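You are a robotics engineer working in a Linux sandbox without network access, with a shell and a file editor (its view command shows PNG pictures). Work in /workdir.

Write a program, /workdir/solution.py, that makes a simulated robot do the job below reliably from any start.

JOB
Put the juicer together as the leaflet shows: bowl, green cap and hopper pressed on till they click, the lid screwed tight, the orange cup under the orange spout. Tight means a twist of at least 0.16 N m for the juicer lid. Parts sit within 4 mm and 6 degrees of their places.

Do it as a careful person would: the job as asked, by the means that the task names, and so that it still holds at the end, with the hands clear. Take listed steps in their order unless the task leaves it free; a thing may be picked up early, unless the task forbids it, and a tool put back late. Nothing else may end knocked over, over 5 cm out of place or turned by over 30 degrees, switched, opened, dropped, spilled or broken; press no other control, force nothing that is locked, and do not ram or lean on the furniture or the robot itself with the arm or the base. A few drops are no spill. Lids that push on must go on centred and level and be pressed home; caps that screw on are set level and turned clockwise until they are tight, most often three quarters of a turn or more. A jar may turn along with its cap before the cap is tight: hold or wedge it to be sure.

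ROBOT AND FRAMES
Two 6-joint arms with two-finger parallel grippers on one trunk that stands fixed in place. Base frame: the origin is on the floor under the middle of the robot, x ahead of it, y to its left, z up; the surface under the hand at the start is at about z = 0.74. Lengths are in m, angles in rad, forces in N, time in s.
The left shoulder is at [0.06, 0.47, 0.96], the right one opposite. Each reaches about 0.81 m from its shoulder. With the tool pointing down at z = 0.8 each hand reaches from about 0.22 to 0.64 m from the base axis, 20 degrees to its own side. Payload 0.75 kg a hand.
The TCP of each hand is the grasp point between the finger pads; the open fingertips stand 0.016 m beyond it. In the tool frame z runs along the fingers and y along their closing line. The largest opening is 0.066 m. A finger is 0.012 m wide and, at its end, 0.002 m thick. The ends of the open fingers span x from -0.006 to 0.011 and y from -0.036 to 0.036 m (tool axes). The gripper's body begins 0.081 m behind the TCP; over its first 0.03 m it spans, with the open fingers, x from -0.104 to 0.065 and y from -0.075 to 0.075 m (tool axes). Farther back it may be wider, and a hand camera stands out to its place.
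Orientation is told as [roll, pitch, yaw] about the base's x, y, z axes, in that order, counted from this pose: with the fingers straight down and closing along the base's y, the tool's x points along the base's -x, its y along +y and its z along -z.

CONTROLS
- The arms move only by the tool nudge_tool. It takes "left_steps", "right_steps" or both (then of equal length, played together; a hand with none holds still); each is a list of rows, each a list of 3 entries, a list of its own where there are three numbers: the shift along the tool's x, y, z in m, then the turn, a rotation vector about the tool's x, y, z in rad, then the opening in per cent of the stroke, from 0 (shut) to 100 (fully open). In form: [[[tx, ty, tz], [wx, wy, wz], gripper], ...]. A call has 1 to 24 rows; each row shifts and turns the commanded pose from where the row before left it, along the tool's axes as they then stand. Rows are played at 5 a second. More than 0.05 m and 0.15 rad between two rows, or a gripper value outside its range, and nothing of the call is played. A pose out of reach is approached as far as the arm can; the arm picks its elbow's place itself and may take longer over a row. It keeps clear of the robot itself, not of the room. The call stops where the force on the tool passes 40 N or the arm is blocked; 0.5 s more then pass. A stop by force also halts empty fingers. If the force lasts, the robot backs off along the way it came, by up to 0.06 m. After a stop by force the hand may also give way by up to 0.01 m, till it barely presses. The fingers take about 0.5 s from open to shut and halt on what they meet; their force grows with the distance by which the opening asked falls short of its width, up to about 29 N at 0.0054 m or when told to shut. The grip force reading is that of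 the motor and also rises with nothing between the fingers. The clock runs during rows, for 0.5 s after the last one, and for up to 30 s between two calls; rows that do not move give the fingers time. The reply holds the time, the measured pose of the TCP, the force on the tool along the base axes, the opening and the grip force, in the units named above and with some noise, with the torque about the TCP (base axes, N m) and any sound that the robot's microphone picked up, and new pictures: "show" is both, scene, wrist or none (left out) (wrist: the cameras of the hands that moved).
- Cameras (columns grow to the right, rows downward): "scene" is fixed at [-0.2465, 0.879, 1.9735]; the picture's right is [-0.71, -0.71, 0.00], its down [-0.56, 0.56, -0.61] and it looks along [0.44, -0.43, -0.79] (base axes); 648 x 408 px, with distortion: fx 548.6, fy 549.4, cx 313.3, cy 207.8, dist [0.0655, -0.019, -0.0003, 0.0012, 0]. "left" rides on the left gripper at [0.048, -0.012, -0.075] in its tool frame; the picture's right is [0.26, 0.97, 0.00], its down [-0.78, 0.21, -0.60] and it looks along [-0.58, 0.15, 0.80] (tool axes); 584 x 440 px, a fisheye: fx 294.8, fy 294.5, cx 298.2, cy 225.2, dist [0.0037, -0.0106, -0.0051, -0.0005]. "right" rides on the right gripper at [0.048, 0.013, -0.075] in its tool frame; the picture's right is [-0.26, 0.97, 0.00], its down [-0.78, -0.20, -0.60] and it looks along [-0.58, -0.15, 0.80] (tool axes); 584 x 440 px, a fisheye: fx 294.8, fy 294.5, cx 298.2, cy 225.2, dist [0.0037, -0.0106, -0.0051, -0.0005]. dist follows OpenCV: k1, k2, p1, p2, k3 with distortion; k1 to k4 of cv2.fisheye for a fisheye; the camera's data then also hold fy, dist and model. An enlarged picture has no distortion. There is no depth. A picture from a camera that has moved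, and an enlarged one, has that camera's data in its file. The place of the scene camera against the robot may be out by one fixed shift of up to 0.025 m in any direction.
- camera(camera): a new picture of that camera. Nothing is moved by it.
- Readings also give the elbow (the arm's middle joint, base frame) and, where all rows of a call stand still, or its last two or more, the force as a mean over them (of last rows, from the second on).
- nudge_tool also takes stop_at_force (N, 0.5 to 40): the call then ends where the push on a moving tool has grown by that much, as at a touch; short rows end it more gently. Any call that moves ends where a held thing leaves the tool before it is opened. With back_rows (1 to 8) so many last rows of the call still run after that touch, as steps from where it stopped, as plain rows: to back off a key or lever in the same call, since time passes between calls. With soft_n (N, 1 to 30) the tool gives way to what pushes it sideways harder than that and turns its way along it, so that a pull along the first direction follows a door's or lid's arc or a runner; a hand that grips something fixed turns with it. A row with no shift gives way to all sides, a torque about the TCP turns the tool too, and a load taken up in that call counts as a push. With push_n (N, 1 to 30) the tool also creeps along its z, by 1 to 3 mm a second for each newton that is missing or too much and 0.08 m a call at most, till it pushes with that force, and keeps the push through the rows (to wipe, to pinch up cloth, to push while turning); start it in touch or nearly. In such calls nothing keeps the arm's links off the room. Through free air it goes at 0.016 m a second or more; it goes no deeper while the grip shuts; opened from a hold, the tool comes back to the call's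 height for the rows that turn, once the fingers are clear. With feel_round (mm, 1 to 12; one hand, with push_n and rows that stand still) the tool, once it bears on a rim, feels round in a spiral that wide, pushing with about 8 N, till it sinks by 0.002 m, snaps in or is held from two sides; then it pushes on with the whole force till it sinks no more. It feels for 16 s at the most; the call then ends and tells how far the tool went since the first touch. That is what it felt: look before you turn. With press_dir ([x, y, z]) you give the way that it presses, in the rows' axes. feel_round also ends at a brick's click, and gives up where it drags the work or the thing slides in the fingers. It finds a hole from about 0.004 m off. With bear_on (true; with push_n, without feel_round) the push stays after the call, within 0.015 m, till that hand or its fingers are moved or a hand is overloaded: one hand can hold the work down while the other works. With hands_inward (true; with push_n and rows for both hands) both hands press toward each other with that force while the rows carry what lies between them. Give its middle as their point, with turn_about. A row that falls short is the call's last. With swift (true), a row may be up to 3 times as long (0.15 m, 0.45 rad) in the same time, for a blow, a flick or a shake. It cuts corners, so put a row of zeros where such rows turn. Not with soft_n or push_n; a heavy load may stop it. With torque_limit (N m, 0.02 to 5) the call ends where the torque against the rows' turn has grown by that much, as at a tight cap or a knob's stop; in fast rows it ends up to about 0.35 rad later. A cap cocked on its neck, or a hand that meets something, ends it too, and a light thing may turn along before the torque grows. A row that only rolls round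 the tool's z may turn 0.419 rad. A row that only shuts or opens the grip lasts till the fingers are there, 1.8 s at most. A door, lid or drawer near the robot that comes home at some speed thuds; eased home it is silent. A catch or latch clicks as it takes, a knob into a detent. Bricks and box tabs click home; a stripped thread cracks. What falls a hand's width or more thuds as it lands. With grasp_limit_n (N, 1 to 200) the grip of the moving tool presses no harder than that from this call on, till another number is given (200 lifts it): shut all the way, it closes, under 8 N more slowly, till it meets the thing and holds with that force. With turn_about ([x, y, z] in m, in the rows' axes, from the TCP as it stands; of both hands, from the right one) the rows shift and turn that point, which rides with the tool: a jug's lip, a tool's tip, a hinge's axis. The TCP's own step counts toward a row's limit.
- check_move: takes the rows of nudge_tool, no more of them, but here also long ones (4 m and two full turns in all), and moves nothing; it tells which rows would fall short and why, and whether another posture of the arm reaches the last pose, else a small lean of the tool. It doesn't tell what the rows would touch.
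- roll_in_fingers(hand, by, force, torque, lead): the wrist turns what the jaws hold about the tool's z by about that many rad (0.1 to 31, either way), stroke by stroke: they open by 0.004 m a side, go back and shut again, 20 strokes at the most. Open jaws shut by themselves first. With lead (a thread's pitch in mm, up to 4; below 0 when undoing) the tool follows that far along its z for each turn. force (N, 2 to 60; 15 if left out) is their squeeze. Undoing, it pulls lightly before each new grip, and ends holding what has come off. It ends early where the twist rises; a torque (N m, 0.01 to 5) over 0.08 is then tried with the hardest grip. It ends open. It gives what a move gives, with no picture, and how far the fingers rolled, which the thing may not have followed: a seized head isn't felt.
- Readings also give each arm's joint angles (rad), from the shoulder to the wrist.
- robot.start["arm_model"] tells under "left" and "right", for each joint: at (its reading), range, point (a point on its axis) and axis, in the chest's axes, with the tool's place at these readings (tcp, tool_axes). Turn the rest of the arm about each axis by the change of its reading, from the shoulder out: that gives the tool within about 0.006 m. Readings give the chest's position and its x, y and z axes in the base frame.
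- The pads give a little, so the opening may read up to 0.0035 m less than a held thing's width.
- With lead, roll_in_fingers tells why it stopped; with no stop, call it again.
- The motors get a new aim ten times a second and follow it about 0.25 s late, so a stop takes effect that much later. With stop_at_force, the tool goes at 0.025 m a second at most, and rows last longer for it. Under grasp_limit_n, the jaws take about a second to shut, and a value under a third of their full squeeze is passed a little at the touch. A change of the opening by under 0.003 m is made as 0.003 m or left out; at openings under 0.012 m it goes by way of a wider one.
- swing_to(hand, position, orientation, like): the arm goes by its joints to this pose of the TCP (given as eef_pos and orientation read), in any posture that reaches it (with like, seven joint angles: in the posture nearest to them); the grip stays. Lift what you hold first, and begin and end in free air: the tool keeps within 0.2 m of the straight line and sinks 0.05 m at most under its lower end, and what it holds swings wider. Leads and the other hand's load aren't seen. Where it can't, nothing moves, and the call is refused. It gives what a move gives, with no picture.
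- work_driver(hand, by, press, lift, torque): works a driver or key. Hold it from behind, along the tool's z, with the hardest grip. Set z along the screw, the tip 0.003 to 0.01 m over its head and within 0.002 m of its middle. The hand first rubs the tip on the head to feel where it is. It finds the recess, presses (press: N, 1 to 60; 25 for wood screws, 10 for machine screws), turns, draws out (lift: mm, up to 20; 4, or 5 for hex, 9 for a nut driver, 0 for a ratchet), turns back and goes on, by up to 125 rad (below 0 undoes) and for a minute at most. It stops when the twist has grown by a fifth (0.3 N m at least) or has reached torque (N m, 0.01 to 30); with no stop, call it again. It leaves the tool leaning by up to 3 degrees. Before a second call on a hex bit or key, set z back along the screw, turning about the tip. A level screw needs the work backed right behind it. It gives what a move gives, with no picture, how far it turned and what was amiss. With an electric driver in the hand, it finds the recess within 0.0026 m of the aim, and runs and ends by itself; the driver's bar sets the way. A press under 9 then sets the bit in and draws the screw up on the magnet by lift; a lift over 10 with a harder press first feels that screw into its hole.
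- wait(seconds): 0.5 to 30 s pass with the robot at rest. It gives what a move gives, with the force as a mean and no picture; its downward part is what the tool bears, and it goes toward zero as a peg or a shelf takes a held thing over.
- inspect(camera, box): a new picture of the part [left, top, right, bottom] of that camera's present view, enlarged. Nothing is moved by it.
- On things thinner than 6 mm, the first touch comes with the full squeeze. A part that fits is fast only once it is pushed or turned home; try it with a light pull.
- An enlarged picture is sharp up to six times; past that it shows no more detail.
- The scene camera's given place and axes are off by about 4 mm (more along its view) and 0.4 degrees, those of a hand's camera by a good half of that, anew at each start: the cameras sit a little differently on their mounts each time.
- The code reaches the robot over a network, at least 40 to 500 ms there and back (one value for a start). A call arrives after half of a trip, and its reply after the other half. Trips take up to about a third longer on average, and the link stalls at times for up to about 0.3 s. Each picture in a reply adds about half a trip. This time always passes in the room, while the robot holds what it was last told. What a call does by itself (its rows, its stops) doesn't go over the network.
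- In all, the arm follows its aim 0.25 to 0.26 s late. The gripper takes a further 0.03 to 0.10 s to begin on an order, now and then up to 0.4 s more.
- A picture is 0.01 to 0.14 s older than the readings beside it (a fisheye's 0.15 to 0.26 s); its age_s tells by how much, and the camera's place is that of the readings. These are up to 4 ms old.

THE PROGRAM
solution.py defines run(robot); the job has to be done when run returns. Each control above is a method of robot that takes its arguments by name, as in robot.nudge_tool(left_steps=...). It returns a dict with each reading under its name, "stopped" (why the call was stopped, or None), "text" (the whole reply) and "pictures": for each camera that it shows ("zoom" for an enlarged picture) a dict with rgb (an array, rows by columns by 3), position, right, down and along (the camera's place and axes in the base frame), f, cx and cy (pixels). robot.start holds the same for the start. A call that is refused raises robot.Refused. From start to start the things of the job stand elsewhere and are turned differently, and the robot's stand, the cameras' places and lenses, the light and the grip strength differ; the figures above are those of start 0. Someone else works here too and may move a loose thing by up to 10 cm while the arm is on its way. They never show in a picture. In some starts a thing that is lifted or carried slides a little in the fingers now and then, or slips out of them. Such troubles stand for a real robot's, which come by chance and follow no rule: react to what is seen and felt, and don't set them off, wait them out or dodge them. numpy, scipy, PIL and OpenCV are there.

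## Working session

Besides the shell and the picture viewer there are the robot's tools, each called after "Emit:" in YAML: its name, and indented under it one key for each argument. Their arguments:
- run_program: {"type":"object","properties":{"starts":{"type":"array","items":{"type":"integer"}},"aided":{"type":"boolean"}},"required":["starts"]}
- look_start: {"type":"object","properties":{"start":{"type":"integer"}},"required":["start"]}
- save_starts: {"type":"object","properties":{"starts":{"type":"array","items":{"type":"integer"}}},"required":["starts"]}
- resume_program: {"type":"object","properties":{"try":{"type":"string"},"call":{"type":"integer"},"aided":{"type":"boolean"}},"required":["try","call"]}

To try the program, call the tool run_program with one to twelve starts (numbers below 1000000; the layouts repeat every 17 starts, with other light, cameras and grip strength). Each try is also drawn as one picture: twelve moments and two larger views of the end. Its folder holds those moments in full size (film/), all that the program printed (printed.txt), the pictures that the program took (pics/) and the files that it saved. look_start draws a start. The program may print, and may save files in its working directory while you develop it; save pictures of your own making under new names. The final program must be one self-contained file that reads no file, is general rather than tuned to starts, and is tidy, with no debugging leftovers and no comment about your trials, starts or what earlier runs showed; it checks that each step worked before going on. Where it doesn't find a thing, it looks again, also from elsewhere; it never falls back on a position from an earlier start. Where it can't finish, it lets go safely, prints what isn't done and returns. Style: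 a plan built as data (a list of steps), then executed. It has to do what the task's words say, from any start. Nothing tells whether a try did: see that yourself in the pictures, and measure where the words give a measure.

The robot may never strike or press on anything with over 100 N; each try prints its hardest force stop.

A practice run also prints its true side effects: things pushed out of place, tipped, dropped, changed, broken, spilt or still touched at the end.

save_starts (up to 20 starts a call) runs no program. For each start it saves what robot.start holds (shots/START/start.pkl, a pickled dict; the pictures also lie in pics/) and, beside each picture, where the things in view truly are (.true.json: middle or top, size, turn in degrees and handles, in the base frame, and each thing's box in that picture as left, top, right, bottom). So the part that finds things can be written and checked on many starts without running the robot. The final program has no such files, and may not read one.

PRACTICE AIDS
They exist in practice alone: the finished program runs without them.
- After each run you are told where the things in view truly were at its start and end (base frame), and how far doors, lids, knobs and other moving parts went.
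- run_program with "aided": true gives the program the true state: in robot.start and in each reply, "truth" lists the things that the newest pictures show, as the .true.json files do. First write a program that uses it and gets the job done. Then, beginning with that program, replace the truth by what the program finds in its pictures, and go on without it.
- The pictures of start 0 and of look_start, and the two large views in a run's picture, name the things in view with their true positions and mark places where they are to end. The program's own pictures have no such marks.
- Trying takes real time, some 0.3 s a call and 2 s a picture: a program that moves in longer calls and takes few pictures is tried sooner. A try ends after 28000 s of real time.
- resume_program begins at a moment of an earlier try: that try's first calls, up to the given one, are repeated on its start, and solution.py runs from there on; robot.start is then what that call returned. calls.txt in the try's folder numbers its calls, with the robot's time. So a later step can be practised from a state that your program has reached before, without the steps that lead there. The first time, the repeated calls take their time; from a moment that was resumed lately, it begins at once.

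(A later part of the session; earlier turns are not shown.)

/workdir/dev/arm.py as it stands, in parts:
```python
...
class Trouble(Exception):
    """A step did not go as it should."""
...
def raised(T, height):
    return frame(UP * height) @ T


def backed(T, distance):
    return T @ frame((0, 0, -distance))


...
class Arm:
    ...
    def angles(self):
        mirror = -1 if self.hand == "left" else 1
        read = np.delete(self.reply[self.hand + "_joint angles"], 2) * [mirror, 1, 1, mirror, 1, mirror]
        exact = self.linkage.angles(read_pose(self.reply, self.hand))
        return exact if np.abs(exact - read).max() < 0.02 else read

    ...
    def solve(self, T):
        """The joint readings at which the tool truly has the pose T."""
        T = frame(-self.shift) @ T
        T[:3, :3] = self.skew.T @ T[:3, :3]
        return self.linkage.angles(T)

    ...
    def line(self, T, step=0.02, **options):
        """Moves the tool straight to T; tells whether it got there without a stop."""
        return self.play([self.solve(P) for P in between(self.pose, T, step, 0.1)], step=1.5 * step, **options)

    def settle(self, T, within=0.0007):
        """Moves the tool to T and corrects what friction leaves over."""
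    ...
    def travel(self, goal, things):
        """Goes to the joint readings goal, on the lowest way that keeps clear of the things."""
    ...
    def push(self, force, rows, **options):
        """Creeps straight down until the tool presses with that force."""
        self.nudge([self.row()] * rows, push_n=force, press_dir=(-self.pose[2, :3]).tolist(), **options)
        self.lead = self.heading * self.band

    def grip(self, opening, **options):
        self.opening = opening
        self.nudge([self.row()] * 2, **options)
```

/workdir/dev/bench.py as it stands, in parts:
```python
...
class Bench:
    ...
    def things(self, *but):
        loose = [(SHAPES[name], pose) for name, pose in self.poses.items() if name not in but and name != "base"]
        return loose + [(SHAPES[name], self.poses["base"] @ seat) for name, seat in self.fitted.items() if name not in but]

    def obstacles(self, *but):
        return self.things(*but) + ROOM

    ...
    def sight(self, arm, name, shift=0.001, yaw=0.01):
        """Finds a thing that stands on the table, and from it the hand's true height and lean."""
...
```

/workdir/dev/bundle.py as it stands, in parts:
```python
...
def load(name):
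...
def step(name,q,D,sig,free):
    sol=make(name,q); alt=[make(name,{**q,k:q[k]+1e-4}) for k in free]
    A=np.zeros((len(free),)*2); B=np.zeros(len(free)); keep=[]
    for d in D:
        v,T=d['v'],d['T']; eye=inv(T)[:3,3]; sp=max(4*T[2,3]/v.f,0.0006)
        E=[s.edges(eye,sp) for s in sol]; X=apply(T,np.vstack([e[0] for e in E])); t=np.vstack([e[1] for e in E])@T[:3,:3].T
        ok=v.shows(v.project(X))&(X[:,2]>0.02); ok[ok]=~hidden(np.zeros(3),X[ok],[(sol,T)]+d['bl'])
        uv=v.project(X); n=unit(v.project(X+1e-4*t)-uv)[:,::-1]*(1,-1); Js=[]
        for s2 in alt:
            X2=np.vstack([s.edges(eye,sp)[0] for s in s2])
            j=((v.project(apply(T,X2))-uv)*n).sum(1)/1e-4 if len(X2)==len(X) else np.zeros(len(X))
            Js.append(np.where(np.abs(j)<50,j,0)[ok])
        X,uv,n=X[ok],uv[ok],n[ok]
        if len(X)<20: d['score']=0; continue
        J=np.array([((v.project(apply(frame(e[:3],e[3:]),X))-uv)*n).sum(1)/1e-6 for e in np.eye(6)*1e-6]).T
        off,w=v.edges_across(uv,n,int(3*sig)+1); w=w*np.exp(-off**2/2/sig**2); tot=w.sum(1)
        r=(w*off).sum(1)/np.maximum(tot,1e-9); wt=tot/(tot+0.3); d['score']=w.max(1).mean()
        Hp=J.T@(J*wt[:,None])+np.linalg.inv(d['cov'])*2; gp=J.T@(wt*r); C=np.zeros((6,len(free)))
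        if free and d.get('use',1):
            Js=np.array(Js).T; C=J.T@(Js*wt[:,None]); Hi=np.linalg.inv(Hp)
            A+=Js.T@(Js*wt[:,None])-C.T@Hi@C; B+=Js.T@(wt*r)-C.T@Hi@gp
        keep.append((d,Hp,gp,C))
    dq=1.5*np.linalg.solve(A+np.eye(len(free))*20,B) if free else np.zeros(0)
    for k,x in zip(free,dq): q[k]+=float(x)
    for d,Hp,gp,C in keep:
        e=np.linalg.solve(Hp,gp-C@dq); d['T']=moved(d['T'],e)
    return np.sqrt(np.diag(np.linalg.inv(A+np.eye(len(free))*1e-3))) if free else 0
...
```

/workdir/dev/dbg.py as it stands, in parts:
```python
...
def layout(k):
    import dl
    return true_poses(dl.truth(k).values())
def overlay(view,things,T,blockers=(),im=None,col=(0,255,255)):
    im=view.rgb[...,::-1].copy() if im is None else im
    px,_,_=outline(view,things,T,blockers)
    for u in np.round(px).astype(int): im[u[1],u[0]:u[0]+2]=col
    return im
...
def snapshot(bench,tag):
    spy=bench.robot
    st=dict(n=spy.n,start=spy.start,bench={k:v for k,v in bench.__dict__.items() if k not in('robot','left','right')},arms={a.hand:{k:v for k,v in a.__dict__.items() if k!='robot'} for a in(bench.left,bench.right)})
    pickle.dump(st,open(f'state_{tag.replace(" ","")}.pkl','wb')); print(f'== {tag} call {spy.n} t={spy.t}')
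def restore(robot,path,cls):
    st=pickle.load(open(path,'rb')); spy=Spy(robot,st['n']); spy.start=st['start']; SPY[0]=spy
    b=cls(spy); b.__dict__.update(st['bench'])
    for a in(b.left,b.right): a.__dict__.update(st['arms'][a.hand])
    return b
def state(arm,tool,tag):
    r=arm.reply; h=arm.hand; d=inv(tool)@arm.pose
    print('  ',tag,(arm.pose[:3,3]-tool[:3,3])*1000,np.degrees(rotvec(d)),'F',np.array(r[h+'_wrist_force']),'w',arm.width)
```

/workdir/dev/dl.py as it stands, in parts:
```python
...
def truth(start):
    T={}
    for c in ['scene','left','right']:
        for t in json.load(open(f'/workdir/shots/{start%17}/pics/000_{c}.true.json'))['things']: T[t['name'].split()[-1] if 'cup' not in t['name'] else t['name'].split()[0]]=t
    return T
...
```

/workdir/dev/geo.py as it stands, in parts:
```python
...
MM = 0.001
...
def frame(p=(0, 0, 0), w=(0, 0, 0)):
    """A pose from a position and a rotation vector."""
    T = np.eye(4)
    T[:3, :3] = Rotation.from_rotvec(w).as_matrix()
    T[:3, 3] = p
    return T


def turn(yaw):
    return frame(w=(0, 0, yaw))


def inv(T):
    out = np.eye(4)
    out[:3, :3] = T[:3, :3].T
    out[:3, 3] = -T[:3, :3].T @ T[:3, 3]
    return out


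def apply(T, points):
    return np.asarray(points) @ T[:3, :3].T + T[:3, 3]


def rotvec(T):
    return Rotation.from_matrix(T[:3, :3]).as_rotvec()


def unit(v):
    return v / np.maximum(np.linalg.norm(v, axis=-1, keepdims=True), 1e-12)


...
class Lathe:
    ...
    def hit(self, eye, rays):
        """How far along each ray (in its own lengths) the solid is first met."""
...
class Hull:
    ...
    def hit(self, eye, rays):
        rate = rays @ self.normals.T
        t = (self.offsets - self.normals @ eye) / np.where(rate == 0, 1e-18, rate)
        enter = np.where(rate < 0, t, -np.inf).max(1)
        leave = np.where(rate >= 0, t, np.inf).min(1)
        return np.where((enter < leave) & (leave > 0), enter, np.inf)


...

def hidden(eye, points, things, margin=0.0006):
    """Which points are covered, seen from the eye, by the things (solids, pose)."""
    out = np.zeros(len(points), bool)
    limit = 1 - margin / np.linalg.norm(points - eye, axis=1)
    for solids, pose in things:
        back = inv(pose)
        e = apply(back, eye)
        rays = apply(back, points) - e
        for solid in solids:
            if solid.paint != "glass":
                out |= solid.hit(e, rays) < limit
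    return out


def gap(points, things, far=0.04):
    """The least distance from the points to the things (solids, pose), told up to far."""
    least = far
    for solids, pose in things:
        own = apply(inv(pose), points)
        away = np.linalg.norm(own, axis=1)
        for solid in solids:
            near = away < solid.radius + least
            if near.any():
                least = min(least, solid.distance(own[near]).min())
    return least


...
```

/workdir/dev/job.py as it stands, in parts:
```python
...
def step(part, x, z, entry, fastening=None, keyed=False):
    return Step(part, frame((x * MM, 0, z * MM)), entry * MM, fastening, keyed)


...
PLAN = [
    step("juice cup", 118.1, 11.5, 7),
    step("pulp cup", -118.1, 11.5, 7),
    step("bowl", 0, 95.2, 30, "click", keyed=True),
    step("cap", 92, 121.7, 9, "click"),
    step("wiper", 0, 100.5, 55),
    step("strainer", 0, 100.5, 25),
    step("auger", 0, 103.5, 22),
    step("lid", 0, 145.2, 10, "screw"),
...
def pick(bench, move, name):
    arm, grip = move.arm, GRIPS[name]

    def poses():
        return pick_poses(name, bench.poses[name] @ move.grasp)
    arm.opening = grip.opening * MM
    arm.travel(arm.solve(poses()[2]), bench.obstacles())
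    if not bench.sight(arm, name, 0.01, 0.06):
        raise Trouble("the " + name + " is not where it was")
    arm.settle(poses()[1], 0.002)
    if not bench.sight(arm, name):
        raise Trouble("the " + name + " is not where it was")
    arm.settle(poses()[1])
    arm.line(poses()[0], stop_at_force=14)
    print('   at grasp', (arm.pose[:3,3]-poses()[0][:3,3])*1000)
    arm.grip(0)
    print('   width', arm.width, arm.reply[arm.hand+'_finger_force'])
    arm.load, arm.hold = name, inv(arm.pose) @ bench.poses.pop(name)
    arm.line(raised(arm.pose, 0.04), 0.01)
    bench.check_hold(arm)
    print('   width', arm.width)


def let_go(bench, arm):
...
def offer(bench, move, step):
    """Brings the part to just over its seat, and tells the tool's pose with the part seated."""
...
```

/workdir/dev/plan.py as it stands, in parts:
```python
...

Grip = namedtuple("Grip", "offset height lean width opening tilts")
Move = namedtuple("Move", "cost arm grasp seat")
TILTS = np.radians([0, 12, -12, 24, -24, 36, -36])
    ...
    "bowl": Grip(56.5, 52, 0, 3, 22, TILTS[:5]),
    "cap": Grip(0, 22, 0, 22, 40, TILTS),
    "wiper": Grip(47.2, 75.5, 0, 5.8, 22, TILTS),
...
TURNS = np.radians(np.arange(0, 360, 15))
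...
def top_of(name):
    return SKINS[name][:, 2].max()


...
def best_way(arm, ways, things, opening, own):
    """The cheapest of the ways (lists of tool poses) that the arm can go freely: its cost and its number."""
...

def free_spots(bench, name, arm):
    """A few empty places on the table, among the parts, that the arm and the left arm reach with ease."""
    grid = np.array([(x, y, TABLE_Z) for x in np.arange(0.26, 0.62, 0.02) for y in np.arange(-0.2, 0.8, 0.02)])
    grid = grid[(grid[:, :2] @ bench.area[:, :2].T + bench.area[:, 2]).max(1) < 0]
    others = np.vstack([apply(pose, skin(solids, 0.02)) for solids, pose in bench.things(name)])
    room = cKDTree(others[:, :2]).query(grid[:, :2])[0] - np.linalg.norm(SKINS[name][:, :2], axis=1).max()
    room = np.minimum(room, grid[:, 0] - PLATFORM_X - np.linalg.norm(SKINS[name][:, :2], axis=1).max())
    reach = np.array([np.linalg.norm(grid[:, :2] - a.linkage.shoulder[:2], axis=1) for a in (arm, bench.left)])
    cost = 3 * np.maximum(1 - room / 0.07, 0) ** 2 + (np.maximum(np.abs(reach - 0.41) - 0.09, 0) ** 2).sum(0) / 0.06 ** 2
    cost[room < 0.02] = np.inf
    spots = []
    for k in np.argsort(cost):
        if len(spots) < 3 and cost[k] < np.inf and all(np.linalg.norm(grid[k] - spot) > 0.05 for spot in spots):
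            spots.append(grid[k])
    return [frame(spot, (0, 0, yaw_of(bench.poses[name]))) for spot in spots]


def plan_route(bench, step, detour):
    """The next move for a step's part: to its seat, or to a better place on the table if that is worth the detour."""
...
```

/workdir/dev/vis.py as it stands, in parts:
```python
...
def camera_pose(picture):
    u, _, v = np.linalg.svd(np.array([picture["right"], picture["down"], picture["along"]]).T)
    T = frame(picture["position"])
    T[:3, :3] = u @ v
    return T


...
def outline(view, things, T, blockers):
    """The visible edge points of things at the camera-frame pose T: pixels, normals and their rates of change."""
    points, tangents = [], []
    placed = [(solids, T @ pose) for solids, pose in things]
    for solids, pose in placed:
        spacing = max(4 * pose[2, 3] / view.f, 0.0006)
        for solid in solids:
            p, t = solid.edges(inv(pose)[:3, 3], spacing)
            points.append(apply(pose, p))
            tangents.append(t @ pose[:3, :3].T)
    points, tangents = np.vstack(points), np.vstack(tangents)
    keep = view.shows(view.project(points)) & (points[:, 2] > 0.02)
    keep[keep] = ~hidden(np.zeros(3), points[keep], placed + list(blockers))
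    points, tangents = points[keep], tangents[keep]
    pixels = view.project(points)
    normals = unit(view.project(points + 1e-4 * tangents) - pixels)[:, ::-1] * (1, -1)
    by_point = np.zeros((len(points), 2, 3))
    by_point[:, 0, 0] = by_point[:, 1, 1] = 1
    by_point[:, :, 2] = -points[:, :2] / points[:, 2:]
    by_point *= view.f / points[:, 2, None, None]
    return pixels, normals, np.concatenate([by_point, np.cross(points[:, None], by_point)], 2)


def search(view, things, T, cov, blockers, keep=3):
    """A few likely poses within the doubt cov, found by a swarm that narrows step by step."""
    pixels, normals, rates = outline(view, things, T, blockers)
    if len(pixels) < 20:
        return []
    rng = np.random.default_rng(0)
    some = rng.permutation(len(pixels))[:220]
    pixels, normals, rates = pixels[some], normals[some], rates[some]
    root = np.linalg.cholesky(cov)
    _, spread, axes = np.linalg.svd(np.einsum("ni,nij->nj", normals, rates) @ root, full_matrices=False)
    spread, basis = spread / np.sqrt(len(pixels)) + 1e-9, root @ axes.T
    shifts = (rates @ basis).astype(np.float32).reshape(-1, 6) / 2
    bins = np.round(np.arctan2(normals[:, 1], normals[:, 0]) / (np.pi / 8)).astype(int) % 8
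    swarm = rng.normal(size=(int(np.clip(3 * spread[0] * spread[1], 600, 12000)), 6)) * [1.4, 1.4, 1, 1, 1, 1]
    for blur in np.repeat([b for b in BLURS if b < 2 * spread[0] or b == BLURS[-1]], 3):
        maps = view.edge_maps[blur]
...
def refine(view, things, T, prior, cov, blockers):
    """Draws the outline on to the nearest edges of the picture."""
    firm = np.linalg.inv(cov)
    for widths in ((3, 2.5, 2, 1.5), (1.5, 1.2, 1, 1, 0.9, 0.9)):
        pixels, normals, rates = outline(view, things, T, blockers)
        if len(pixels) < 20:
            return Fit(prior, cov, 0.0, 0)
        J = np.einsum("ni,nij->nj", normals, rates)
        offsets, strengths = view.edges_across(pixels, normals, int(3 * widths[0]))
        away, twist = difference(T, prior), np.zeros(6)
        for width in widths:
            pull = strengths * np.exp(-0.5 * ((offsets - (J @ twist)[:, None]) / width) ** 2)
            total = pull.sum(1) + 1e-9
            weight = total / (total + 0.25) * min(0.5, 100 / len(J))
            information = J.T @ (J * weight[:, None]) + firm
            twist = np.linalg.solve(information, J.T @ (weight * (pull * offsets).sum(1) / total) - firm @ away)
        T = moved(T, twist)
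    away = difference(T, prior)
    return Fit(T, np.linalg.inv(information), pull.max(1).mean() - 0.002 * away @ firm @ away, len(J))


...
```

Emit:
resume_program:
  try: "010_start3"
  call: 77
  aided: true

```text
start 3: the program ran to its end; ended at 131 s after 26 calls; force stops 0; side effects: none; picture: runs/011_start3/film.png
truly, at the start (base frame, m): juicer base middle [0.346, 0.349, 0.802], turned -4.0 degrees; juice cup middle [0.363, -0.088, 0.779], turned 126.0 degrees; pulp cup middle [0.238, -0.048, 0.779], turned 116.0 degrees; wiper frame middle [0.433, 0.764, 0.775], turned 45.0 degrees; juicer strainer middle [0.409, 0.091, 0.782], turned 107.0 degrees; juicer auger middle [0.282, 0.175, 0.787], turned -178.0 degrees; food pusher middle [0.383, 0.203, 0.786], turned 29.0 degrees; juicer bowl middle [0.255, 0.634, 0.77], turned 94.0 degrees; drip stop cap middle [0.452, 0.201, 0.751], turned -76.0 degrees; juicer lid middle [0.496, 0.551, 0.792], turned 107.0 degrees; juicer hopper middle [0.567, -0.096, 0.758], turned -133.0 degrees
truly, at the end (base frame, m): juicer base middle [0.335, 0.299, 0.802], turned -5.0 degrees; juice cup middle [0.452, 0.287, 0.791], turned 62.0 degrees; pulp cup middle [0.217, 0.309, 0.791], turned 100.0 degrees; wiper frame middle [0.433, 0.764, 0.775], turned 45.0 degrees; juicer strainer middle [0.409, 0.091, 0.782], turned 107.0 degrees; juicer auger middle [0.282, 0.175, 0.787], turned -178.0 degrees; food pusher middle [0.382, 0.199, 0.786], turned 29.0 degrees; juicer bowl middle [0.339, 0.311, 0.865], turned -5.0 degrees; drip stop cap middle [0.452, 0.201, 0.751], turned -76.0 degrees; juicer lid middle [0.496, 0.551, 0.792], turned 107.0 degrees; juicer hopper middle [0.567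, -0.096, 0.758], turned -133.0 degrees; juicer leaflet middle [0.721, 0.245, 0.873], turned -88.0 degrees
0086]} heard: snap
   pressed 12 [ 0.6 -0.2  2.3] [-0.4 -0.2 -0.5] F [-3.   2.4 17.5] w 0.03
   truth [0.835, 0.895] [0.34, 0.31, 0.865] 0
['stopped', 'text', 't', 'left_eef_pos', 'left_orientation', 'left_wrist_force', 'left_mean force', 'left_wrist_torque', 'left_gripper_width', 'left_finger_force', 'left_joint angles', 'left_elbow', 'right_eef_pos', 'right_orientation', 'right_wrist_force', 'right_mean force', 'right_wrist_torque', 'right_gripper_width', 'right_finger_force', 'right_joint angles', 'right_elbow', "left joints allow a turn about the tool's z of", 'chest position', 'chest axes', 'heard', 'truth', 'pictures']
   pressed 18 [ 0.5 -0.3  2.3] [-0.4 -0.2 -0.5] F [-3.3  3.6 22. ] w 0.0302
   truth [0.835, 0.895] [0.34, 0.31, 0.865] 0
['stopped', 'text', 't', 'left_eef_pos', 'left_orientation', 'left_wrist_force', 'left_mean force', 'left_wrist_torque', 'left_gripper_width', 'left_finger_force', 'left_joint angles', 'left_elbow', 'right_eef_pos', 'right_orientation', 'right_wrist_force', 'right_mean force', 'right_wrist_torque', 'right_gripper_width', 'right_finger_force', 'right_joint angles', 'right_elbow', "left joints allow a turn about the tool's z of", 'chest position', 'chest axes', 'truth', 'pictures']
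   pressed 24 [ 0.8 -0.2  2.2] [-0.5 -0.2 -0.5] F [-6.7  5.8 28.5] w 0.03
   truth [0.835, 0.895] [0.34, 0.31, 0.865] 0
['stopped', 'text', 't', 'left_eef_pos', 'left_orientation', 'left_wrist_force', 'left_mean force', 'left_wrist_torque', 'left_gripper_width', 'left_finger_force', 'left_joint angles', 'left_elbow', 'right_eef_pos', 'right_orientation', 'right_wrist_force', 'right_mean force', 'right_wrist_torque', 'right_gripper_width', 'right_finger_force', 'right_joint angles', 'right_elbow', "left joints allow a turn about the tool's z of", 'chest position', 'chest axes', 'truth', 'pictures']
   pressed 30 [ 0.9 -0.1  2.1] [-0.5 -0.4 -0.6] F [-8.3  8.1 33.3] w 0.0297
   truth [0.835, 0.895] [0.34, 0.31, 0.865] 0
['stopped', 'text', 't', 'left_eef_pos', 'left_orientation', 'left_wrist_force', 'left_mean force', 'left_wrist_torque', 'left_gripper_width', 'left_finger_force', 'left_joint angles', 'left_elbow', 'right_eef_pos', 'right_orientation', 'right_wrist_force', 'right_mean force', 'right_wrist_torque', 'right_gripper_width', 'right_finger_force', 'right_joint angles', 'right_elbow', "left joints allow a turn about the tool's z of", 'chest position', 'chest axes', 'truth', 'pictures']
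   truth [0.835, 0.895] [0.339, 0.311, 0.865] 0
```

```bash
cd /workdir; cat > show.sh <<'E'
#!/bin/bash
sed -e "s/'press_dir': \[[^]]*\]//" $1/printed.txt | grep -v "^\['stopped" | cut -c1-${2:-260}
E
chmod +x show.sh; ./show.sh runs/011_start3 | head -24
```

```text
   down [ 0.2 -0.4  1. ] [-0.4 -0.3 -0.3] F [ 2.2  2.6 12.3] w 0.0016
   truth [0.835, 0.897] [0.339, 0.31, 0.866] 0
   pressed 12 [ 0.3 -0.5  0.8] [-0.4 -0.3 -0.3] F [ 1.5  2.6 12.3] w 0.0016
   truth [0.835, 0.897] [0.339, 0.31, 0.866] 1
   pressed 18 [ 0.6 -1.  -0. ] [-0.5 -0.7 -0.4] F [ 0.   3.2 21.9] w 0.0016
   truth [0.834, 0.897] [0.339, 0.31, 0.866] 1
   pressed 24 [ 0.7 -1.1 -0. ] [-0.5 -0.8 -0.5] F [-0.2  3.7 24.4] w 0.0016
   truth [0.834, 0.897] [0.339, 0.31, 0.866] 1
   truth [0.836, 0.896] [0.339, 0.311, 0.866] 0
   [90] fit base 0.53 n=1910 d=[ 2.3 -2.   0.3] [-0.4 -0.4 -0.1]
   touch [ 0.7  0.  10.8] [-0.1  0.2 -0.5] F [ 0.8 -0.7  2.6] w 0.0305
   truth [0.836, 0.896] [0.339, 0.311, 0.866] 0
   [94 t=122.3] nudge_tool {'push_n': 12, } heard: snap
   pressed 12 [ 0.6 -0.2  2.3] [-0.4 -0.2 -0.5] F [-3.   2.4 17.5] w 0.03
   truth [0.835, 0.895] [0.34, 0.31, 0.865] 0
   pressed 18 [ 0.5 -0.3  2.3] [-0.4 -0.2 -0.5] F [-3.3  3.6 22. ] w 0.0302
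   truth [0.835, 0.895] [0.34, 0.31, 0.865] 0
   pressed 24 [ 0.8 -0.2  2.2] [-0.5 -0.2 -0.5] F [-6.7  5.8 28.5] w 0.03
   truth [0.835, 0.895] [0.34, 0.31, 0.865] 0
   pressed 30 [ 0.9 -0.1  2.1] [-0.5 -0.4 -0.6] F [-8.3  8.1 33.3] w 0.0297
   truth [0.835, 0.895] [0.34, 0.31, 0.865] 0
   truth [0.835, 0.895] [0.339, 0.311, 0.865] 0
```

```bash
cd /workdir/dev; python3 - <<'E'
s=open('geo.py').read()
a=s.index('def hidden('); b=s.index('def gap(')
s=s[:a]+'''def clearness(eye, points, things, margin=0.0006):
    """How well each point is seen from the eye past the things (solids, pose): 1 freely, little through glass, or 0."""
    out = np.ones(len(points))
    limit = 1 - margin / np.linalg.norm(points - eye, axis=1)
    for solids, pose in things:
        back = inv(pose)
        e = apply(back, eye)
        rays = apply(back, points) - e
        passes = np.linalg.norm(np.cross(unit(rays), e), axis=1)
        for solid in solids:
            near = np.flatnonzero((passes < solid.radius) & (out > 0))
            out[near[solid.hit(e, rays[near]) < limit[near]]] *= 0.25 * (solid.paint == "glass")
    return out


'''+s[b:]
open('geo.py','w').write(s)
s=open('vis.py').read()
s=s.replace('''    keep[keep] = ~hidden(np.zeros(3), points[keep], placed + list(blockers))
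    points, tangents = points[keep], tangents[keep]
''','''    clear = clearness(np.zeros(3), points[keep], placed + list(blockers))
    points, tangents, clear = points[keep][clear > 0], tangents[keep][clear > 0], clear[clear > 0]
''')
s=s.replace("np.cross(points[:, None], by_point)], 2)\n","np.cross(points[:, None], by_point)], 2), clear\n")
s=s.replace("pixels, normals and their rates of change.","pixels, normals, rates of change, clearness.")
s=s.replace('''    pixels, normals, rates = outline(view, things, T, blockers)
    if len(pixels) < 20:
        return []
    rng = np.random.default_rng(0)
    some = rng.permutation(len(pixels))[:220]
''','''    pixels, normals, rates, clear = outline(view, things, T, blockers)
    if len(pixels) < 20:
        return []
    rng = np.random.default_rng(0)
    some = np.argsort(rng.random(len(pixels)) / clear)[:220]
''')
s=s.replace("        pixels, normals, rates = outline(","        pixels, normals, rates, clear = outline(")
s=s.replace("pull.max(1).mean() - 0.002","np.average(pull.max(1), weights=clear) - 0.002")
open('vis.py','w').write(s)
s=open('dbg.py').read()
s=s.replace("px,_,_=outline","px,_,_,_=outline")
open('dbg.py','w').write(s)
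s=open('bundle.py').read()
s=s.replace("ok[ok]=~hidden(np.zeros(3),X[ok],[(sol,T)]+d['bl'])","ok[ok]=clearness(np.zeros(3),X[ok],[(sol,T)]+d['bl'])>0")
open('bundle.py','w').write(s)

s=open('plan.py').read()
s=s.replace('''def free_spots(''','''def plan_press(bench, name, height, opening):
    """The tool's pose with its fingertips on a fitted part, at that height and on both sides of its axis."""
    arm, spot = bench.left, raised(bench.poses["base"] @ bench.fitted[name], height)
    for tilt in TILTS[:5]:
        tools = [backed(spot @ turn(a) @ DOWN @ frame(w=(0, tilt, 0)), 0.016) @ frame((-0.0015, 0, 0)) for a in TURNS]
        ways = [[raised(tool, 0.008), raised(tool, 0.03)] for tool in tools]
        cost, k = best_way(arm, ways, bench.obstacles(name), opening, lambda k: bench.things())
        if cost < 2.5:
            return inv(bench.poses["base"]) @ tools[k]
    raise Trouble("the " + name + " can't be pressed")


def free_spots(''')
s=s.replace('"offset height lean width opening tilts"','"offset height lean width opening force tilts"')
s=s.replace('Grip(0, 22, 0, 22, 40, TILTS)','Grip(0, 21, 0, 22, 40, 9, TILTS)')
import re
s=re.sub(r'(Grip\((?:[\d.]+, ){5})TILTS',r'\g<1>200, TILTS',s)
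open('plan.py','w').write(s)
s=open('job.py').read()
s=s.replace("    arm.grip(0)\n","    arm.grip(0, grasp_limit_n=grip.force)\n")
s=s.replace('step("auger", 0, 103.5, 22)','step("auger", 0, 105, 21)')
s+='''

PRESS = {"bowl": (6, 30), "cap": (22, 8), "hopper": (15, 43)}


def lower(arm, tool):
    """Lets the load down as far as it goes; tells how far over its seat it stays."""
    height = arm.pose[2, 3] - tool[2, 3]
    while True:
        arm.push(6, int(np.clip(5 + height / 0.0025, 5, 24)))
        before, height = height, arm.pose[2, 3] - tool[2, 3]
        if height < 0.003 or before - height < 0.03:
            return height


def press(bench, name):
    """Presses a part home with the fingertips; tells whether it clicked."""
    arm, (height, opening) = bench.left, PRESS[name]
    relative = plan_press(bench, name, height * MM, opening * MM)

    def tool():
        return bench.poses["base"] @ relative
    arm.opening = opening * MM
    clear = max(0.03, top_of(name) - height * MM + 0.015)
    arm.travel(arm.solve(raised(tool(), clear)), bench.obstacles())
    bench.sight(arm, "base")
    arm.settle(raised(tool(), 0.016))
    arm.line(raised(tool(), 0.008))
    for force, rows in ((8, 7), (15, 4), (22, 4), (28, 5), (30, 8)):
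        arm.push(force, rows)
        print('   press', force, (arm.pose[:3,3]-tool()[:3,3])*1000, arm.reply['left_wrist_force'])
        if "snap" in str(arm.reply.get("heard")):
            break
    arm.line(raised(arm.pose, clear))
'''
open('job.py','w').write(s)
E
cat > ../solution.py <<'E'
import sys; sys.path.insert(0,'/workdir/dev')
from job import *
import dbg
from dbg import state
def run(robot):
    b=dbg.restore(robot,'/workdir/runs/010_start3/state_bowl_offered.pkl',Bench); arm=b.left; tool=b.tool; spy=b.robot
    for st in PLAN[2:8]:
        if st.part!='bowl':
            dbg.snapshot(b,st.part)
            move,spot=plan_route(b,st,1.5); print(move.cost,move.arm.hand,spot)
            pick(b,move,st.part); arm=move.arm
            tool=offer(b,move,st)
            state(arm,tool,'offered'); b.move=(move.grasp,move.seat); b.tool=tool
            dbg.snapshot(b,st.part+'_offered')
        lower(arm,tool); state(arm,tool,'down')
        if st.fastening=='screw':
            dbg.snapshot(b,'lid_down'); spy.camera(camera='left'); print('   truth',spy.truth.get(st.part)); return
        let_go(b,arm); b.fitted[st.part]=st.seat
        b.sight(arm,'base')
        print('   truth',spy.truth.get(st.part))
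        if st.fastening=='click':
            press(b,st.part); b.sight(arm,'base')
            print('   truth',spy.truth.get(st.part))
E
```

```text
(no output)
```

Emit:
resume_program:
  try: "010_start3"
  call: 77
  aided: true

```text
start 3: the program ran to its end; ended at 308 s after 155 calls; force stops 0; side effects: jc lid is still touched; picture: runs/012_start3/film.png
truly, at the start (base frame, m): juicer base middle [0.346, 0.349, 0.802], turned -4.0 degrees; juice cup middle [0.363, -0.088, 0.779], turned 126.0 degrees; pulp cup middle [0.238, -0.048, 0.779], turned 116.0 degrees; wiper frame middle [0.433, 0.764, 0.775], turned 45.0 degrees; juicer strainer middle [0.409, 0.091, 0.782], turned 107.0 degrees; juicer auger middle [0.282, 0.175, 0.787], turned -178.0 degrees; food pusher middle [0.383, 0.203, 0.786], turned 29.0 degrees; juicer bowl middle [0.255, 0.634, 0.77], turned 94.0 degrees; drip stop cap middle [0.452, 0.201, 0.751], turned -76.0 degrees; juicer lid middle [0.496, 0.551, 0.792], turned 107.0 degrees; juicer hopper middle [0.567, -0.096, 0.758], turned -133.0 degrees
truly, at the end (base frame, m): juicer base middle [0.335, 0.299, 0.802], turned -5.0 degrees; juice cup middle [0.452, 0.287, 0.791], turned 62.0 degrees; pulp cup middle [0.217, 0.309, 0.791], turned 100.0 degrees; wiper frame middle [0.336, 0.3, 0.875], turned -22.0 degrees; juicer strainer middle [0.335, 0.297, 0.883], turned 123.0 degrees; juicer auger middle [0.335, 0.297, 0.891], turned 132.0 degrees; food pusher middle [0.382, 0.199, 0.786], turned 29.0 degrees; juicer bowl middle [0.339, 0.31, 0.865], turned -5.0 degrees; drip stop cap middle [0.427, 0.29, 0.874], turned -37.0 degrees; juicer lid middle [0.334, 0.298, 0.942], turned 71.0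 degrees; juicer hopper middle [0.567, -0.096, 0.758], turned -133.0 degrees; juicer leaflet middle [0.721, 0.245, 0.873], turned -88.0 degrees
[-0.7 -0.5 -0.5]
   [168] fit strainer 0.75 n=435 d=[ 0.2 -0.1 -0.1] [-0.1 -0.1 -0.1]
   [172] fit strainer 0.74 n=434 d=[ 0.1 -0.  -0.1] [-0.  -0.1  0. ]
   [173] fit base 0.65 n=899 d=[ 0.8  0.1 -0.6] [ 0.1 -0.   0.6]
   offered [-0.9  0.1 28.9] [-0.2  0.1 -0.1] F [ 0.4 -0.2  2.4] w 0.0081
== strainer_offered call 175 t=233.6
   down [ 0.2 -1.7  0.8] [ 0.2 -0.6  0. ] F [ 0.1 -2.   1.4] w 0.0084
   [179] fit base 0.49 n=1710 d=[0.6 0.6 1.4] [0.6 0.  0.1]
   truth {'name': 'juicer strainer', 'centre': [0.335, 0.297, 0.883], 'size': [0.098, 0.098, 0.085], 'yaw': 123.0, 'tilt': 0, 'foot_top_z': [0.84, 0.925]}
== auger call 179 t=240.5
0.05906462966958521 left None
   [181] fit auger 0.70 n=256 d=[ 3.8 -8.5  2.1] [-1.2 -0.1 -0. ]
   [185] fit auger 0.66 n=447 d=[-0.7 -0.   0.1] [-0.1  0.2  0. ]
   at grasp [0.6 0.7 0. ]
   width 0.0192 33.1
   [191] fit auger 0.62 n=507 d=[-2.  -1.1 -0.1] [0.8 1.  0. ]
   width 0.0192
   [193] fit base 0.50 n=1451 d=[-2.9 -3.6 -3.3] [-0.8  0.2 -0.5]
   [194] fit auger 0.65 n=516 d=[ 0.5  0.3 -0.3] [ 0.2 -0.4 -0. ]
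   [197] fit auger 0.68 n=517 d=[0.1 0.1 0.5] [-0.1  0.1  0. ]
   [198] fit base 0.52 n=1393 d=[1.3 0.1 1.1] [-0.  -0.3  0.7]
   offered [-0.4  0.  24.7] [ 0.   0.4 -0.4] F [ 0.8 -0.5  1.7] w 0.0192
== auger_offered call 202 t=268.5
   down [-0.  -0.3  0.7] [-0.2  0.  -0.4] F [-0.1  4.5 17.1] w 0.0192
   [206] fit base 0.49 n=1645 d=[-0.9  1.1 -1.3] [0.1 0.3 0.1]
   truth {'name': 'juicer auger', 'centre': [0.335, 0.298, 0.891], 'size': [0.059, 0.058, 0.094], 'yaw': 132.0, 'tilt': 0, 'foot_top_z': [0.844, 0.938]}
== lid call 206 t=275.0
0.0007653987227620813 left None
   [208] fit lid 0.70 n=1180 d=[-5.6 -7.8 -0.8] [-1.7  2.  -0. ]
   [210] fit lid 0.69 n=1547 d=[ 0.2 -0.4  0.3] [-0.   0.1 -0. ]
   at grasp [1.  0.1 3.1]
   width 0.044 32.8
   [218] fit lid 0.66 n=1198 d=[ 1.4 -0.6  0.6] [-0.2 -0.1 -0.1]
   width 0.044
   [220] fit base 0.40 n=1767 d=[-13.6   3.5   2.3] [ 0.5  2.5 -1.4]
   [221] fit lid 0.64 n=1180 d=[-0.   0.1 -0. ] [ 0.  0. -0.]
   [224] fit lid 0.61 n=1182 d=[ 0.   0.1 -0.2] [ 0.1 -0.   0.1]
   [225] fit base 0.37 n=1726 d=[1.5 0.3 1.3] [ 0.2 -0.3  0.7]
   offered [-0.2 -0.9 15.3] [ 0.1  0.6 -0.6] F [-0.4  0.9  1. ] w 0.044
== lid_offered call 230 t=305.3
   down [-0.2 -0.9  4.7] [-0.1  0.5 -0.6] F [1.8 0.8 4.5] w 0.044
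== lid_down call 231 t=308.1
   truth {'name': 'juicer lid', 'centre': [0.334, 0.298, 0.942], 'size': [0.125, 0.125, 0.105], 'yaw': 71.0, 'tilt': 1, 'foot_top_z': [0.887, 0.997]}
```

```bash
cd /workdir; ./show.sh runs/012_start3 200| grep -v "width\|at grasp"
```

```text
   down [ 0.2 -0.3  1. ] [-0.4 -0.3 -0.3] F [ 2.2  2.3 10.2] w 0.0016
   [81] fit base 0.62 n=1796 d=[ 0.1 -0.1  0.7] [-0.2 -0.   0.1]
   truth {'name': 'juicer bowl', 'centre': [0.339, 0.311, 0.866], 'size': [0.222, 0.14, 0.06], 'yaw': -5.0, 'tilt': 0, 'foot_top_z': [0.836, 0.896]}
   [83] fit base 0.61 n=1779 d=[ 1.3 -1.5 -0.7] [-0.2 -0.4 -0. ]
   press 8 [-0.3 -0.5  3. ] [-0.2, 0.2, 9.3]
   press 15 [-0.  -0.7  2.6] [-3.2, 2.0, 20.0]
   [88 t=117.7] nudge_tool {'push_n': 22, } heard: snap
   press 22 [ 0.2 -0.4  1.7] [-5.7, 3.1, 28.2]
   [90] fit base 0.70 n=1760 d=[ 0.5 -0.2 -0.5] [-0.1 -0.1 -0.2]
   truth {'name': 'juicer bowl', 'centre': [0.339, 0.311, 0.865], 'size': [0.222, 0.14, 0.06], 'yaw': -5.0, 'tilt': 0, 'foot_top_z': [0.835, 0.895]}
== cap call 90 t=119.5
1.7176140630336305 left None
   [92] fit cap 0.81 n=252 d=[-2.2  1.8  1.1] [ 0.1  0.1 -0. ]
   [94] fit cap 0.83 n=325 d=[ 0.1  1.2 -0.2] [ 0.1  0.2 -0. ]
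   [99 t=136.7] nudge_tool {'stop_at_force': 14} stopped in row 4 (left hand): the force on the tool changed by as much as was asked; the commanded pose now lies on the row's line, as far along as the
   [102] fit cap 0.39 n=282 d=[ 0.8  1.  -1.6] [-0.1 -1.3  0. ]
   [104] fit base 0.69 n=1822 d=[ 0.1 -1.7 -1.6] [-0.7 -0.1 -0.7]
   [105] fit cap 0.37 n=286 d=[ 0.5  1.3 -1.2] [2.3 0.  0. ]
   [108] fit cap 0.69 n=275 d=[-1.4 -1.7  2.4] [-2.1  1.4  0.1]
   [109] fit base 0.69 n=1761 d=[ 0.7 -0.4  0.9] [ 0.2 -0.   0.3]
   offered [-0.6  0.5 13.9] [-0.1 -0.5  0.2] F [ 1.9 -0.7  2.5] w 0.0211
== cap_offered call 111 t=149.8
   down [0.5 0.5 1.4] [-0.1 -0.9 -0.2] F [ 2.2  1.8 12.6] w 0.0211
   [115] fit base 0.64 n=1953 d=[-0.3 -0.2 -0.7] [-0.2  0.   0.1]
   truth {'name': 'drip stop cap', 'centre': [0.426, 0.291, 0.876], 'size': [0.022, 0.022, 0.022], 'yaw': -37.0, 'tilt': 0, 'foot_top_z': [0.865, 0.887]}
   [117] fit base 0.66 n=1754 d=[0.3 0.4 0. ] [ 0.1 -0.  -0.2]
   press 8 [-0.2  1.1  6.1] [0.8, -0.6, 9.0]
   [124 t=168.2] nudge_tool {'push_n': 15, } heard: snap
   press 15 [-0.3  1.3  5. ] [-1.6, 1.9, 18.1]
   [126] fit base 0.68 n=1679 d=[-0.1 -0.   0. ] [0.1 0.1 0.2]
   truth {'name': 'drip stop cap', 'centre': [0.426, 0.29, 0.874], 'size': [0.022, 0.022, 0.022], 'yaw': -37.0, 'tilt': 0, 'foot_top_z': [0.863, 0.885]}
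== wiper call 126 t=169.6
1.0749020435828913 left None
   [128] fit wiper 0.76 n=583 d=[ 7.9 -8.5  0.9] [-2.7 -2.8  0.1]
   [131] fit wiper 0.79 n=775 d=[ 0.3  0.5 -0. ] [-0.  0.  0.]
   [138] fit wiper 0.73 n=779 d=[-5.1  1.1  0.8] [-0.7  0.  -4.9]
   [140] fit base 0.65 n=1844 d=[-18.2  -4.    2.2] [-0.8  3.7 -0.4]
   [141] fit wiper 0.78 n=787 d=[ 0.2 -0.1  0. ] [-0.1 -0.   0.2]
   [144] fit wiper 0.77 n=787 d=[ 0. -0.  0.] [-0.  0.  0.]
   [145] fit base 0.72 n=1351 d=[ 0.1 -0.   0.7] [0.  0.1 0.1]
   offered [-0.1 -0.5 58.9] [-0.1  0.  -0.1] F [ 0.8 -1.6  2.6] w 0.0046
== wiper_offered call 149 t=199.2
   down [-0.3 -1.6  2.3] [-0.3 -0.1 -0.3] F [1.7 2.1 2.5] w 0.0046
   [153] fit base 0.53 n=2169 d=[-0.4 -0.1  0.4] [ 0.6 -0.1  0.1]
   truth {'name': 'wiper frame', 'centre': [0.334, 0.297, 0.875], 'size': [0.107, 0.107, 0.07], 'yaw': -22.0, 'tilt': 0, 'foot_top_z': [0.84, 0.91]}
== strainer call 153 t=207.5
0.6421330446603468 left None
   [155] fit strainer 0.70 n=393 d=[ 5.9 -2.7  2. ] [ 0.5 -0.5 -0. ]
   [157] fit strainer 0.72 n=454 d=[-0.7 -0.2  0.1] [0.2 0.2 0. ]
   [165] fit strainer 0.73 n=417 d=[ 9.5  0.3 -2.1] [-2.5 -1.3 -8.6]
   [167] fit base 0.64 n=956 d=[ 3.2 -1.6 -1. ] [-0.7 -0.5 -0.5]
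   [168] fit strainer 0.75 n=435 d=[ 0.2 -0.1 -0.1] [-0.1 -0.1 -0.1]
   [172] fit strainer 0.74 n=434 d=[ 0.1 -0.  -0.1] [-0.  -0.1  0. ]
   [173] fit base 0.65 n=899 d=[ 0.8  0.1 -0.6] [ 0.1 -0.   0.6]
   offered [-0.9  0.1 28.9] [-0.2  0.1 -0.1] F [ 0.4 -0.2  2.4] w 0.0081
== strainer_offered call 175 t=233.6
   down [ 0.2 -1.7  0.8] [ 0.2 -0.6  0. ] F [ 0.1 -2.   1.4] w 0.0084
   [179] fit base 0.49 n=1710 d=[0.6 0.6 1.4] [0.6 0.  0.1]
   truth {'name': 'juicer strainer', 'centre': [0.335, 0.297, 0.883], 'size': [0.098, 0.098, 0.085], 'yaw': 123.0, 'tilt': 0, 'foot_top_z': [0.84, 0.925]}
== auger call 179 t=240.5
0.05906462966958521 left None
   [181] fit auger 0.70 n=256 d=[ 3.8 -8.5  2.1] [-1.2 -0.1 -0. ]
   [185] fit auger 0.66 n=447 d=[-0.7 -0.   0.1] [-0.1  0.2  0. ]
   [191] fit auger 0.62 n=507 d=[-2.  -1.1 -0.1] [0.8 1.  0. ]
   [193] fit base 0.50 n=1451 d=[-2.9 -3.6 -3.3] [-0.8  0.2 -0.5]
   [194] fit auger 0.65 n=516 d=[ 0.5  0.3 -0.3] [ 0.2 -0.4 -0. ]
   [197] fit auger 0.68 n=517 d=[0.1 0.1 0.5] [-0.1  0.1  0. ]
   [198] fit base 0.52 n=1393 d=[1.3 0.1 1.1] [-0.  -0.3  0.7]
   offered [-0.4  0.  24.7] [ 0.   0.4 -0.4] F [ 0.8 -0.5  1.7] w 0.0192
== auger_offered call 202 t=268.5
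   down [-0.  -0.3  0.7] [-0.2  0.  -0.4] F [-0.1  4.5 17.1] w 0.0192
   [206] fit base 0.49 n=1645 d=[-0.9  1.1 -1.3] [0.1 0.3 0.1]
   truth {'name': 'juicer auger', 'centre': [0.335, 0.298, 0.891], 'size': [0.059, 0.058, 0.094], 'yaw': 132.0, 'tilt': 0, 'foot_top_z': [0.844, 0.938]}
== lid call 206 t=275.0
0.0007653987227620813 left None
   [208] fit lid 0.70 n=1180 d=[-5.6 -7.8 -0.8] [-1.7  2.  -0. ]
   [210] fit lid 0.69 n=1547 d=[ 0.2 -0.4  0.3] [-0.   0.1 -0. ]
   [218] fit lid 0.66 n=1198 d=[ 1.4 -0.6  0.6] [-0.2 -0.1 -0.1]
   [220] fit base 0.40 n=1767 d=[-13.6   3.5   2.3] [ 0.5  2.5 -1.4]
   [221] fit lid 0.64 n=1180 d=[-0.   0.1 -0. ] [ 0.  0. -0.]
   [224] fit lid 0.61 n=1182 d=[ 0.   0.1 -0.2] [ 0.1 -0.   0.1]
   [225] fit base 0.37 n=1726 d=[1.5 0.3 1.3] [ 0.2 -0.3  0.7]
   offered [-0.2 -0.9 15.3] [ 0.1  0.6 -0.6] F [-0.4  0.9  1. ] w 0.044
== lid_offered call 230 t=305.3
   down [-0.2 -0.9  4.7] [-0.1  0.5 -0.6] F [1.8 0.8 4.5] w 0.044
== lid_down call 231 t=308.1
   truth {'name': 'juicer lid', 'centre': [0.334, 0.298, 0.942], 'size': [0.125, 0.125, 0.105], 'yaw': 71.0, 'tilt': 1, 'foot_top_z': [0.887, 0.997]}
```

```bash
cd /workdir/dev; cat > _a.py <<'E'
import pickle,glob,dbg
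from bench import *
st=pickle.load(open('../runs/010_start3/state_bowl_offered.pkl','rb')); A=st['arms']['left']; mount=A['mount']; L=A['linkage']
P=dbg.layout(3); rows=[]
for f in sorted(glob.glob('../runs/010_start3/o/*.pkl'))[:24]+sorted(glob.glob('../runs/012_start3/o/*.pkl')):
    d=pickle.load(open(f,'rb')); n=int(f.split('/')[-1][:3]); name=d['things'][0][0]
    if d['fit'][2]<0.38: continue
    read=camera_pose(d['pic'])@inv(mount); q=L.angles(read)
    if name=='base':
        B=P['base'] if n<60 else frame((0.335,0.299,0.74),(0,0,np.radians(-5)))
        T=B@inv(d['fit'][0])@inv(mount)
        dq=L.angles(T)-q
        print(n,name,np.round(q,1),np.degrees(dq),(T-read)[:3,3]*1000,np.degrees(rotvec(T@inv(read))))
    else:
        seen=read@mount@d['fit'][0]
        if seen[2,3]<0.76:
            w=np.cross(seen[:3,2],UP); print(n,name,np.round(q,1),'tilt in arm plane',np.degrees(turn(-q[0])[:3,:3]@w)[:2])
E
python3 _a.py
```

```text
3 juice cup [-1.1  0.8  1.1 -0.1  0.9  0.2] tilt in arm plane [ 5.5 -0.1]
6 juice cup [-1.   0.8  1.2 -0.2  0.8  0.3] tilt in arm plane [ 5.4 -0.6]
16 base [-0.1  0.5  1.3 -0.4  1.7  2.3] [-1.  -0.5  0.4  3.4 -0.9  2.8] [-0.1  3.8 -3.3] [ 2.2 -2.3 -3.8]
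21 base [-0.1  0.6  1.5 -0.4  1.4  2.4] [-0.9 -0.4  0.2  3.5 -0.7  2.8] [-0.9  4.6 -2.4] [ 2.1 -2.  -5. ]
27 base [-0.1  0.6  1.4 -0.4  1.4  2.4] [-1.  -0.5  0.4  3.5 -0.9  2.8] [-1.1  4.  -2.8] [ 2.3 -2.1 -4.8]
29 pulp cup [-1.1  0.8  0.9 -0.2  1.4 -1.4] tilt in arm plane [3.5 0.6]
32 pulp cup [-1.1  0.8  1.  -0.3  1.3 -1.3] tilt in arm plane [3.5 0.1]
42 base [-0.4 -0.3  2.2 -0.2  1.4 -0.4] [-2.8 -0.2 -0.6  3.7 -0.2  0.8] [2.4 1.3 1.3] [ 2.6 -2.3 -4.9]
47 base [-0.5 -0.1  2.5 -0.2  0.9 -0.3] [-2.6 -0.3 -0.5  3.8  0.2  0.8] [1.7 0.3 1.7] [ 1.7 -1.7 -6.3]
53 base [-0.4 -0.1  2.5 -0.2  1.  -0.4] [-2.2 -0.5 -0.3  3.7  0.1  1.9] [1.9 2.  1.8] [ 1.7 -1.9 -6.7]
55 bowl [ 0.5 -0.   2.3 -0.   0.9 -0.5] tilt in arm plane [ 2.9 -0.6]
57 bowl [ 0.5  0.1  2.3 -0.1  0.7 -0.4] tilt in arm plane [ 2.7 -0.6]
70 base [-0.7 -0.1  2.1 -0.   1.1  0.2] [-2.4  0.1 -0.5  4.3  0.   0.8] [ 2.4 -1.5  2.2] [ 2.7 -3.  -4.9]
75 base [-0.7 -0.1  2.1 -0.1  1.1  0.3] [-2.4 -0.2 -0.2  4.3 -0.3  0.9] [ 1.7 -0.6  1.6] [ 2.4 -3.1 -5.2]
81 base [-0.7 -0.1  2.1 -0.1  1.1  0.3] [-2.5  0.  -0.3  4.4 -0.3  0.7] [ 1.8 -1.1  0.7] [ 2.6 -3.  -5.3]
83 base [-0.5  0.   2.  -0.1  1.1  0. ] [-2.3 -0.1 -0.2  4.1 -0.3  1.1] [ 1.7 -1.   1.4] [ 2.8 -2.5 -5.3]
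90 base [-0.5 -0.   2.1 -0.1  1.1  0. ] [-2.4 -0.2 -0.2  4.3 -0.2  0.8] [ 1.3 -1.1  2. ] [ 2.9 -2.5 -5.2]
92 cap [-0.6  0.5  1.5 -0.1  1.2  0.2] tilt in arm plane [ 3.7 -0.3]
94 cap [-0.6  0.7  1.5 -0.1  1.   0.2] tilt in arm plane [ 3.4 -0.5]
104 base [-0.4  0.2  1.7 -0.1  1.3 -0.4] [-2.   0.  -0.5  4.  -0.   1.3] [ 2.2 -1.5  2.4] [ 3.2 -2.2 -4.5]
109 base [-0.4  0.3  1.7 -0.1  1.2 -0.4] [-1.9 -0.1 -0.4  4.  -0.1  1.3] [ 1.5 -1.2  1.9] [ 3.  -2.2 -4.8]
115 base [-0.4  0.2  1.7 -0.1  1.2 -0.4] [-2.  -0.  -0.5  4.1 -0.   1.3] [ 1.6 -2.   2.1] [ 3.2 -2.2 -4.8]
117 base [-0.4  0.2  1.7 -0.1  1.2 -0.1] [-2.  -0.2 -0.3  4.  -0.1  1.3] [ 1.1 -1.5  2.1] [ 3.1 -2.2 -4.7]
126 base [-0.4  0.2  1.7 -0.1  1.2 -0.1] [-2.  -0.2 -0.2  4.1 -0.2  1.3] [ 1.1 -1.3  2.3] [ 3.2 -2.2 -4.8]
128 wiper [ 0.8  0.6  1.4 -0.   1.2 -0.1] tilt in arm plane [ 3.2 -0.7]
131 wiper [ 0.8  0.6  1.5 -0.1  1.1 -0. ] tilt in arm plane [ 3.3 -0.7]
140 base [-0.4 -0.2  1.9  0.   1.3 -0.2] [-2.6 -0.  -0.6  4.2  0.2  0.9] [ 2.1 -1.   3.6] [ 3.6 -2.1 -4.3]
145 base [-0.4 -0.1  2.  -0.1  1.3 -0.2] [-2.6 -0.1 -0.6  4.3  0.2  0.7] [ 1.8 -0.8  3.5] [ 3.6 -2.1 -4.5]
153 base [-0.4 -0.1  2.  -0.1  1.2 -0.2] [-1.8 -0.2 -0.3  3.8 -0.1  1.4] [2.4 1.3 2.3] [ 3.  -2.  -4.6]
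155 strainer [-0.7  0.6  1.2 -0.1  1.3 -0. ] tilt in arm plane [ 3.7 -0.2]
157 strainer [-0.7  0.7  1.3 -0.1  1.2 -0. ] tilt in arm plane [ 4.  -0.1]
167 base [-0.3 -0.1  1.8 -0.1  1.5 -0.2] [-2.6 -0.  -0.7  4.3  0.   0.8] [ 1.7 -0.5  2.3] [ 3.7 -2.2 -4. ]
173 base [-0.3 -0.1  2.  -0.1  1.3 -0.2] [-2.5 -0.2 -0.5  4.3  0.   0.7] [ 1.1 -0.4  2.4] [ 3.5 -2.2 -4.6]
179 base [-0.3 -0.1  2.  -0.1  1.2 -0.2] [-2.  -0.4  0.   3.8 -0.5  1.6] [1.1 1.3 0.9] [ 3.  -2.3 -4.7]
181 auger [-0.9  0.2  2.  -0.1  1.  -1.2] tilt in arm plane [ 3. -0.]
185 auger [-0.9  0.2  2.  -0.1  0.9 -1.2] tilt in arm plane [ 2.7 -0. ]
193 base [-0.5 -0.1  1.7 -0.   1.5 -0. ] [-1.7 -0.4  0.   3.4 -0.5  2.2] [2.4 1.6 1.9] [ 2.4 -2.5 -4.2]
198 base [-0.5 -0.1  2.  -0.   1.3  0. ] [-1.7 -0.4 -0.   3.5 -0.4  2.1] [2.3 0.9 2.5] [ 2.3 -2.5 -5. ]
206 base [-0.6 -0.1  1.9 -0.   1.3 -0. ] [-1.6 -0.3 -0.   3.4 -0.5  2.4] [2.5 1.1 1.5] [ 2.3 -2.4 -5. ]
208 lid [ 0.2  0.4  1.6 -0.1  1.2  0.1] tilt in arm plane [ 3.5 -0.7]
210 lid [ 0.2  0.4  1.6 -0.1  1.1  0.1] tilt in arm plane [ 3.4 -0.7]
220 base [-0.6 -0.1  1.8 -0.   1.5 -0. ] [-2.1 -0.1 -0.2  3.9 -0.3  1.3] [2.6 0.4 1.8] [ 2.9 -2.7 -3.6]
```

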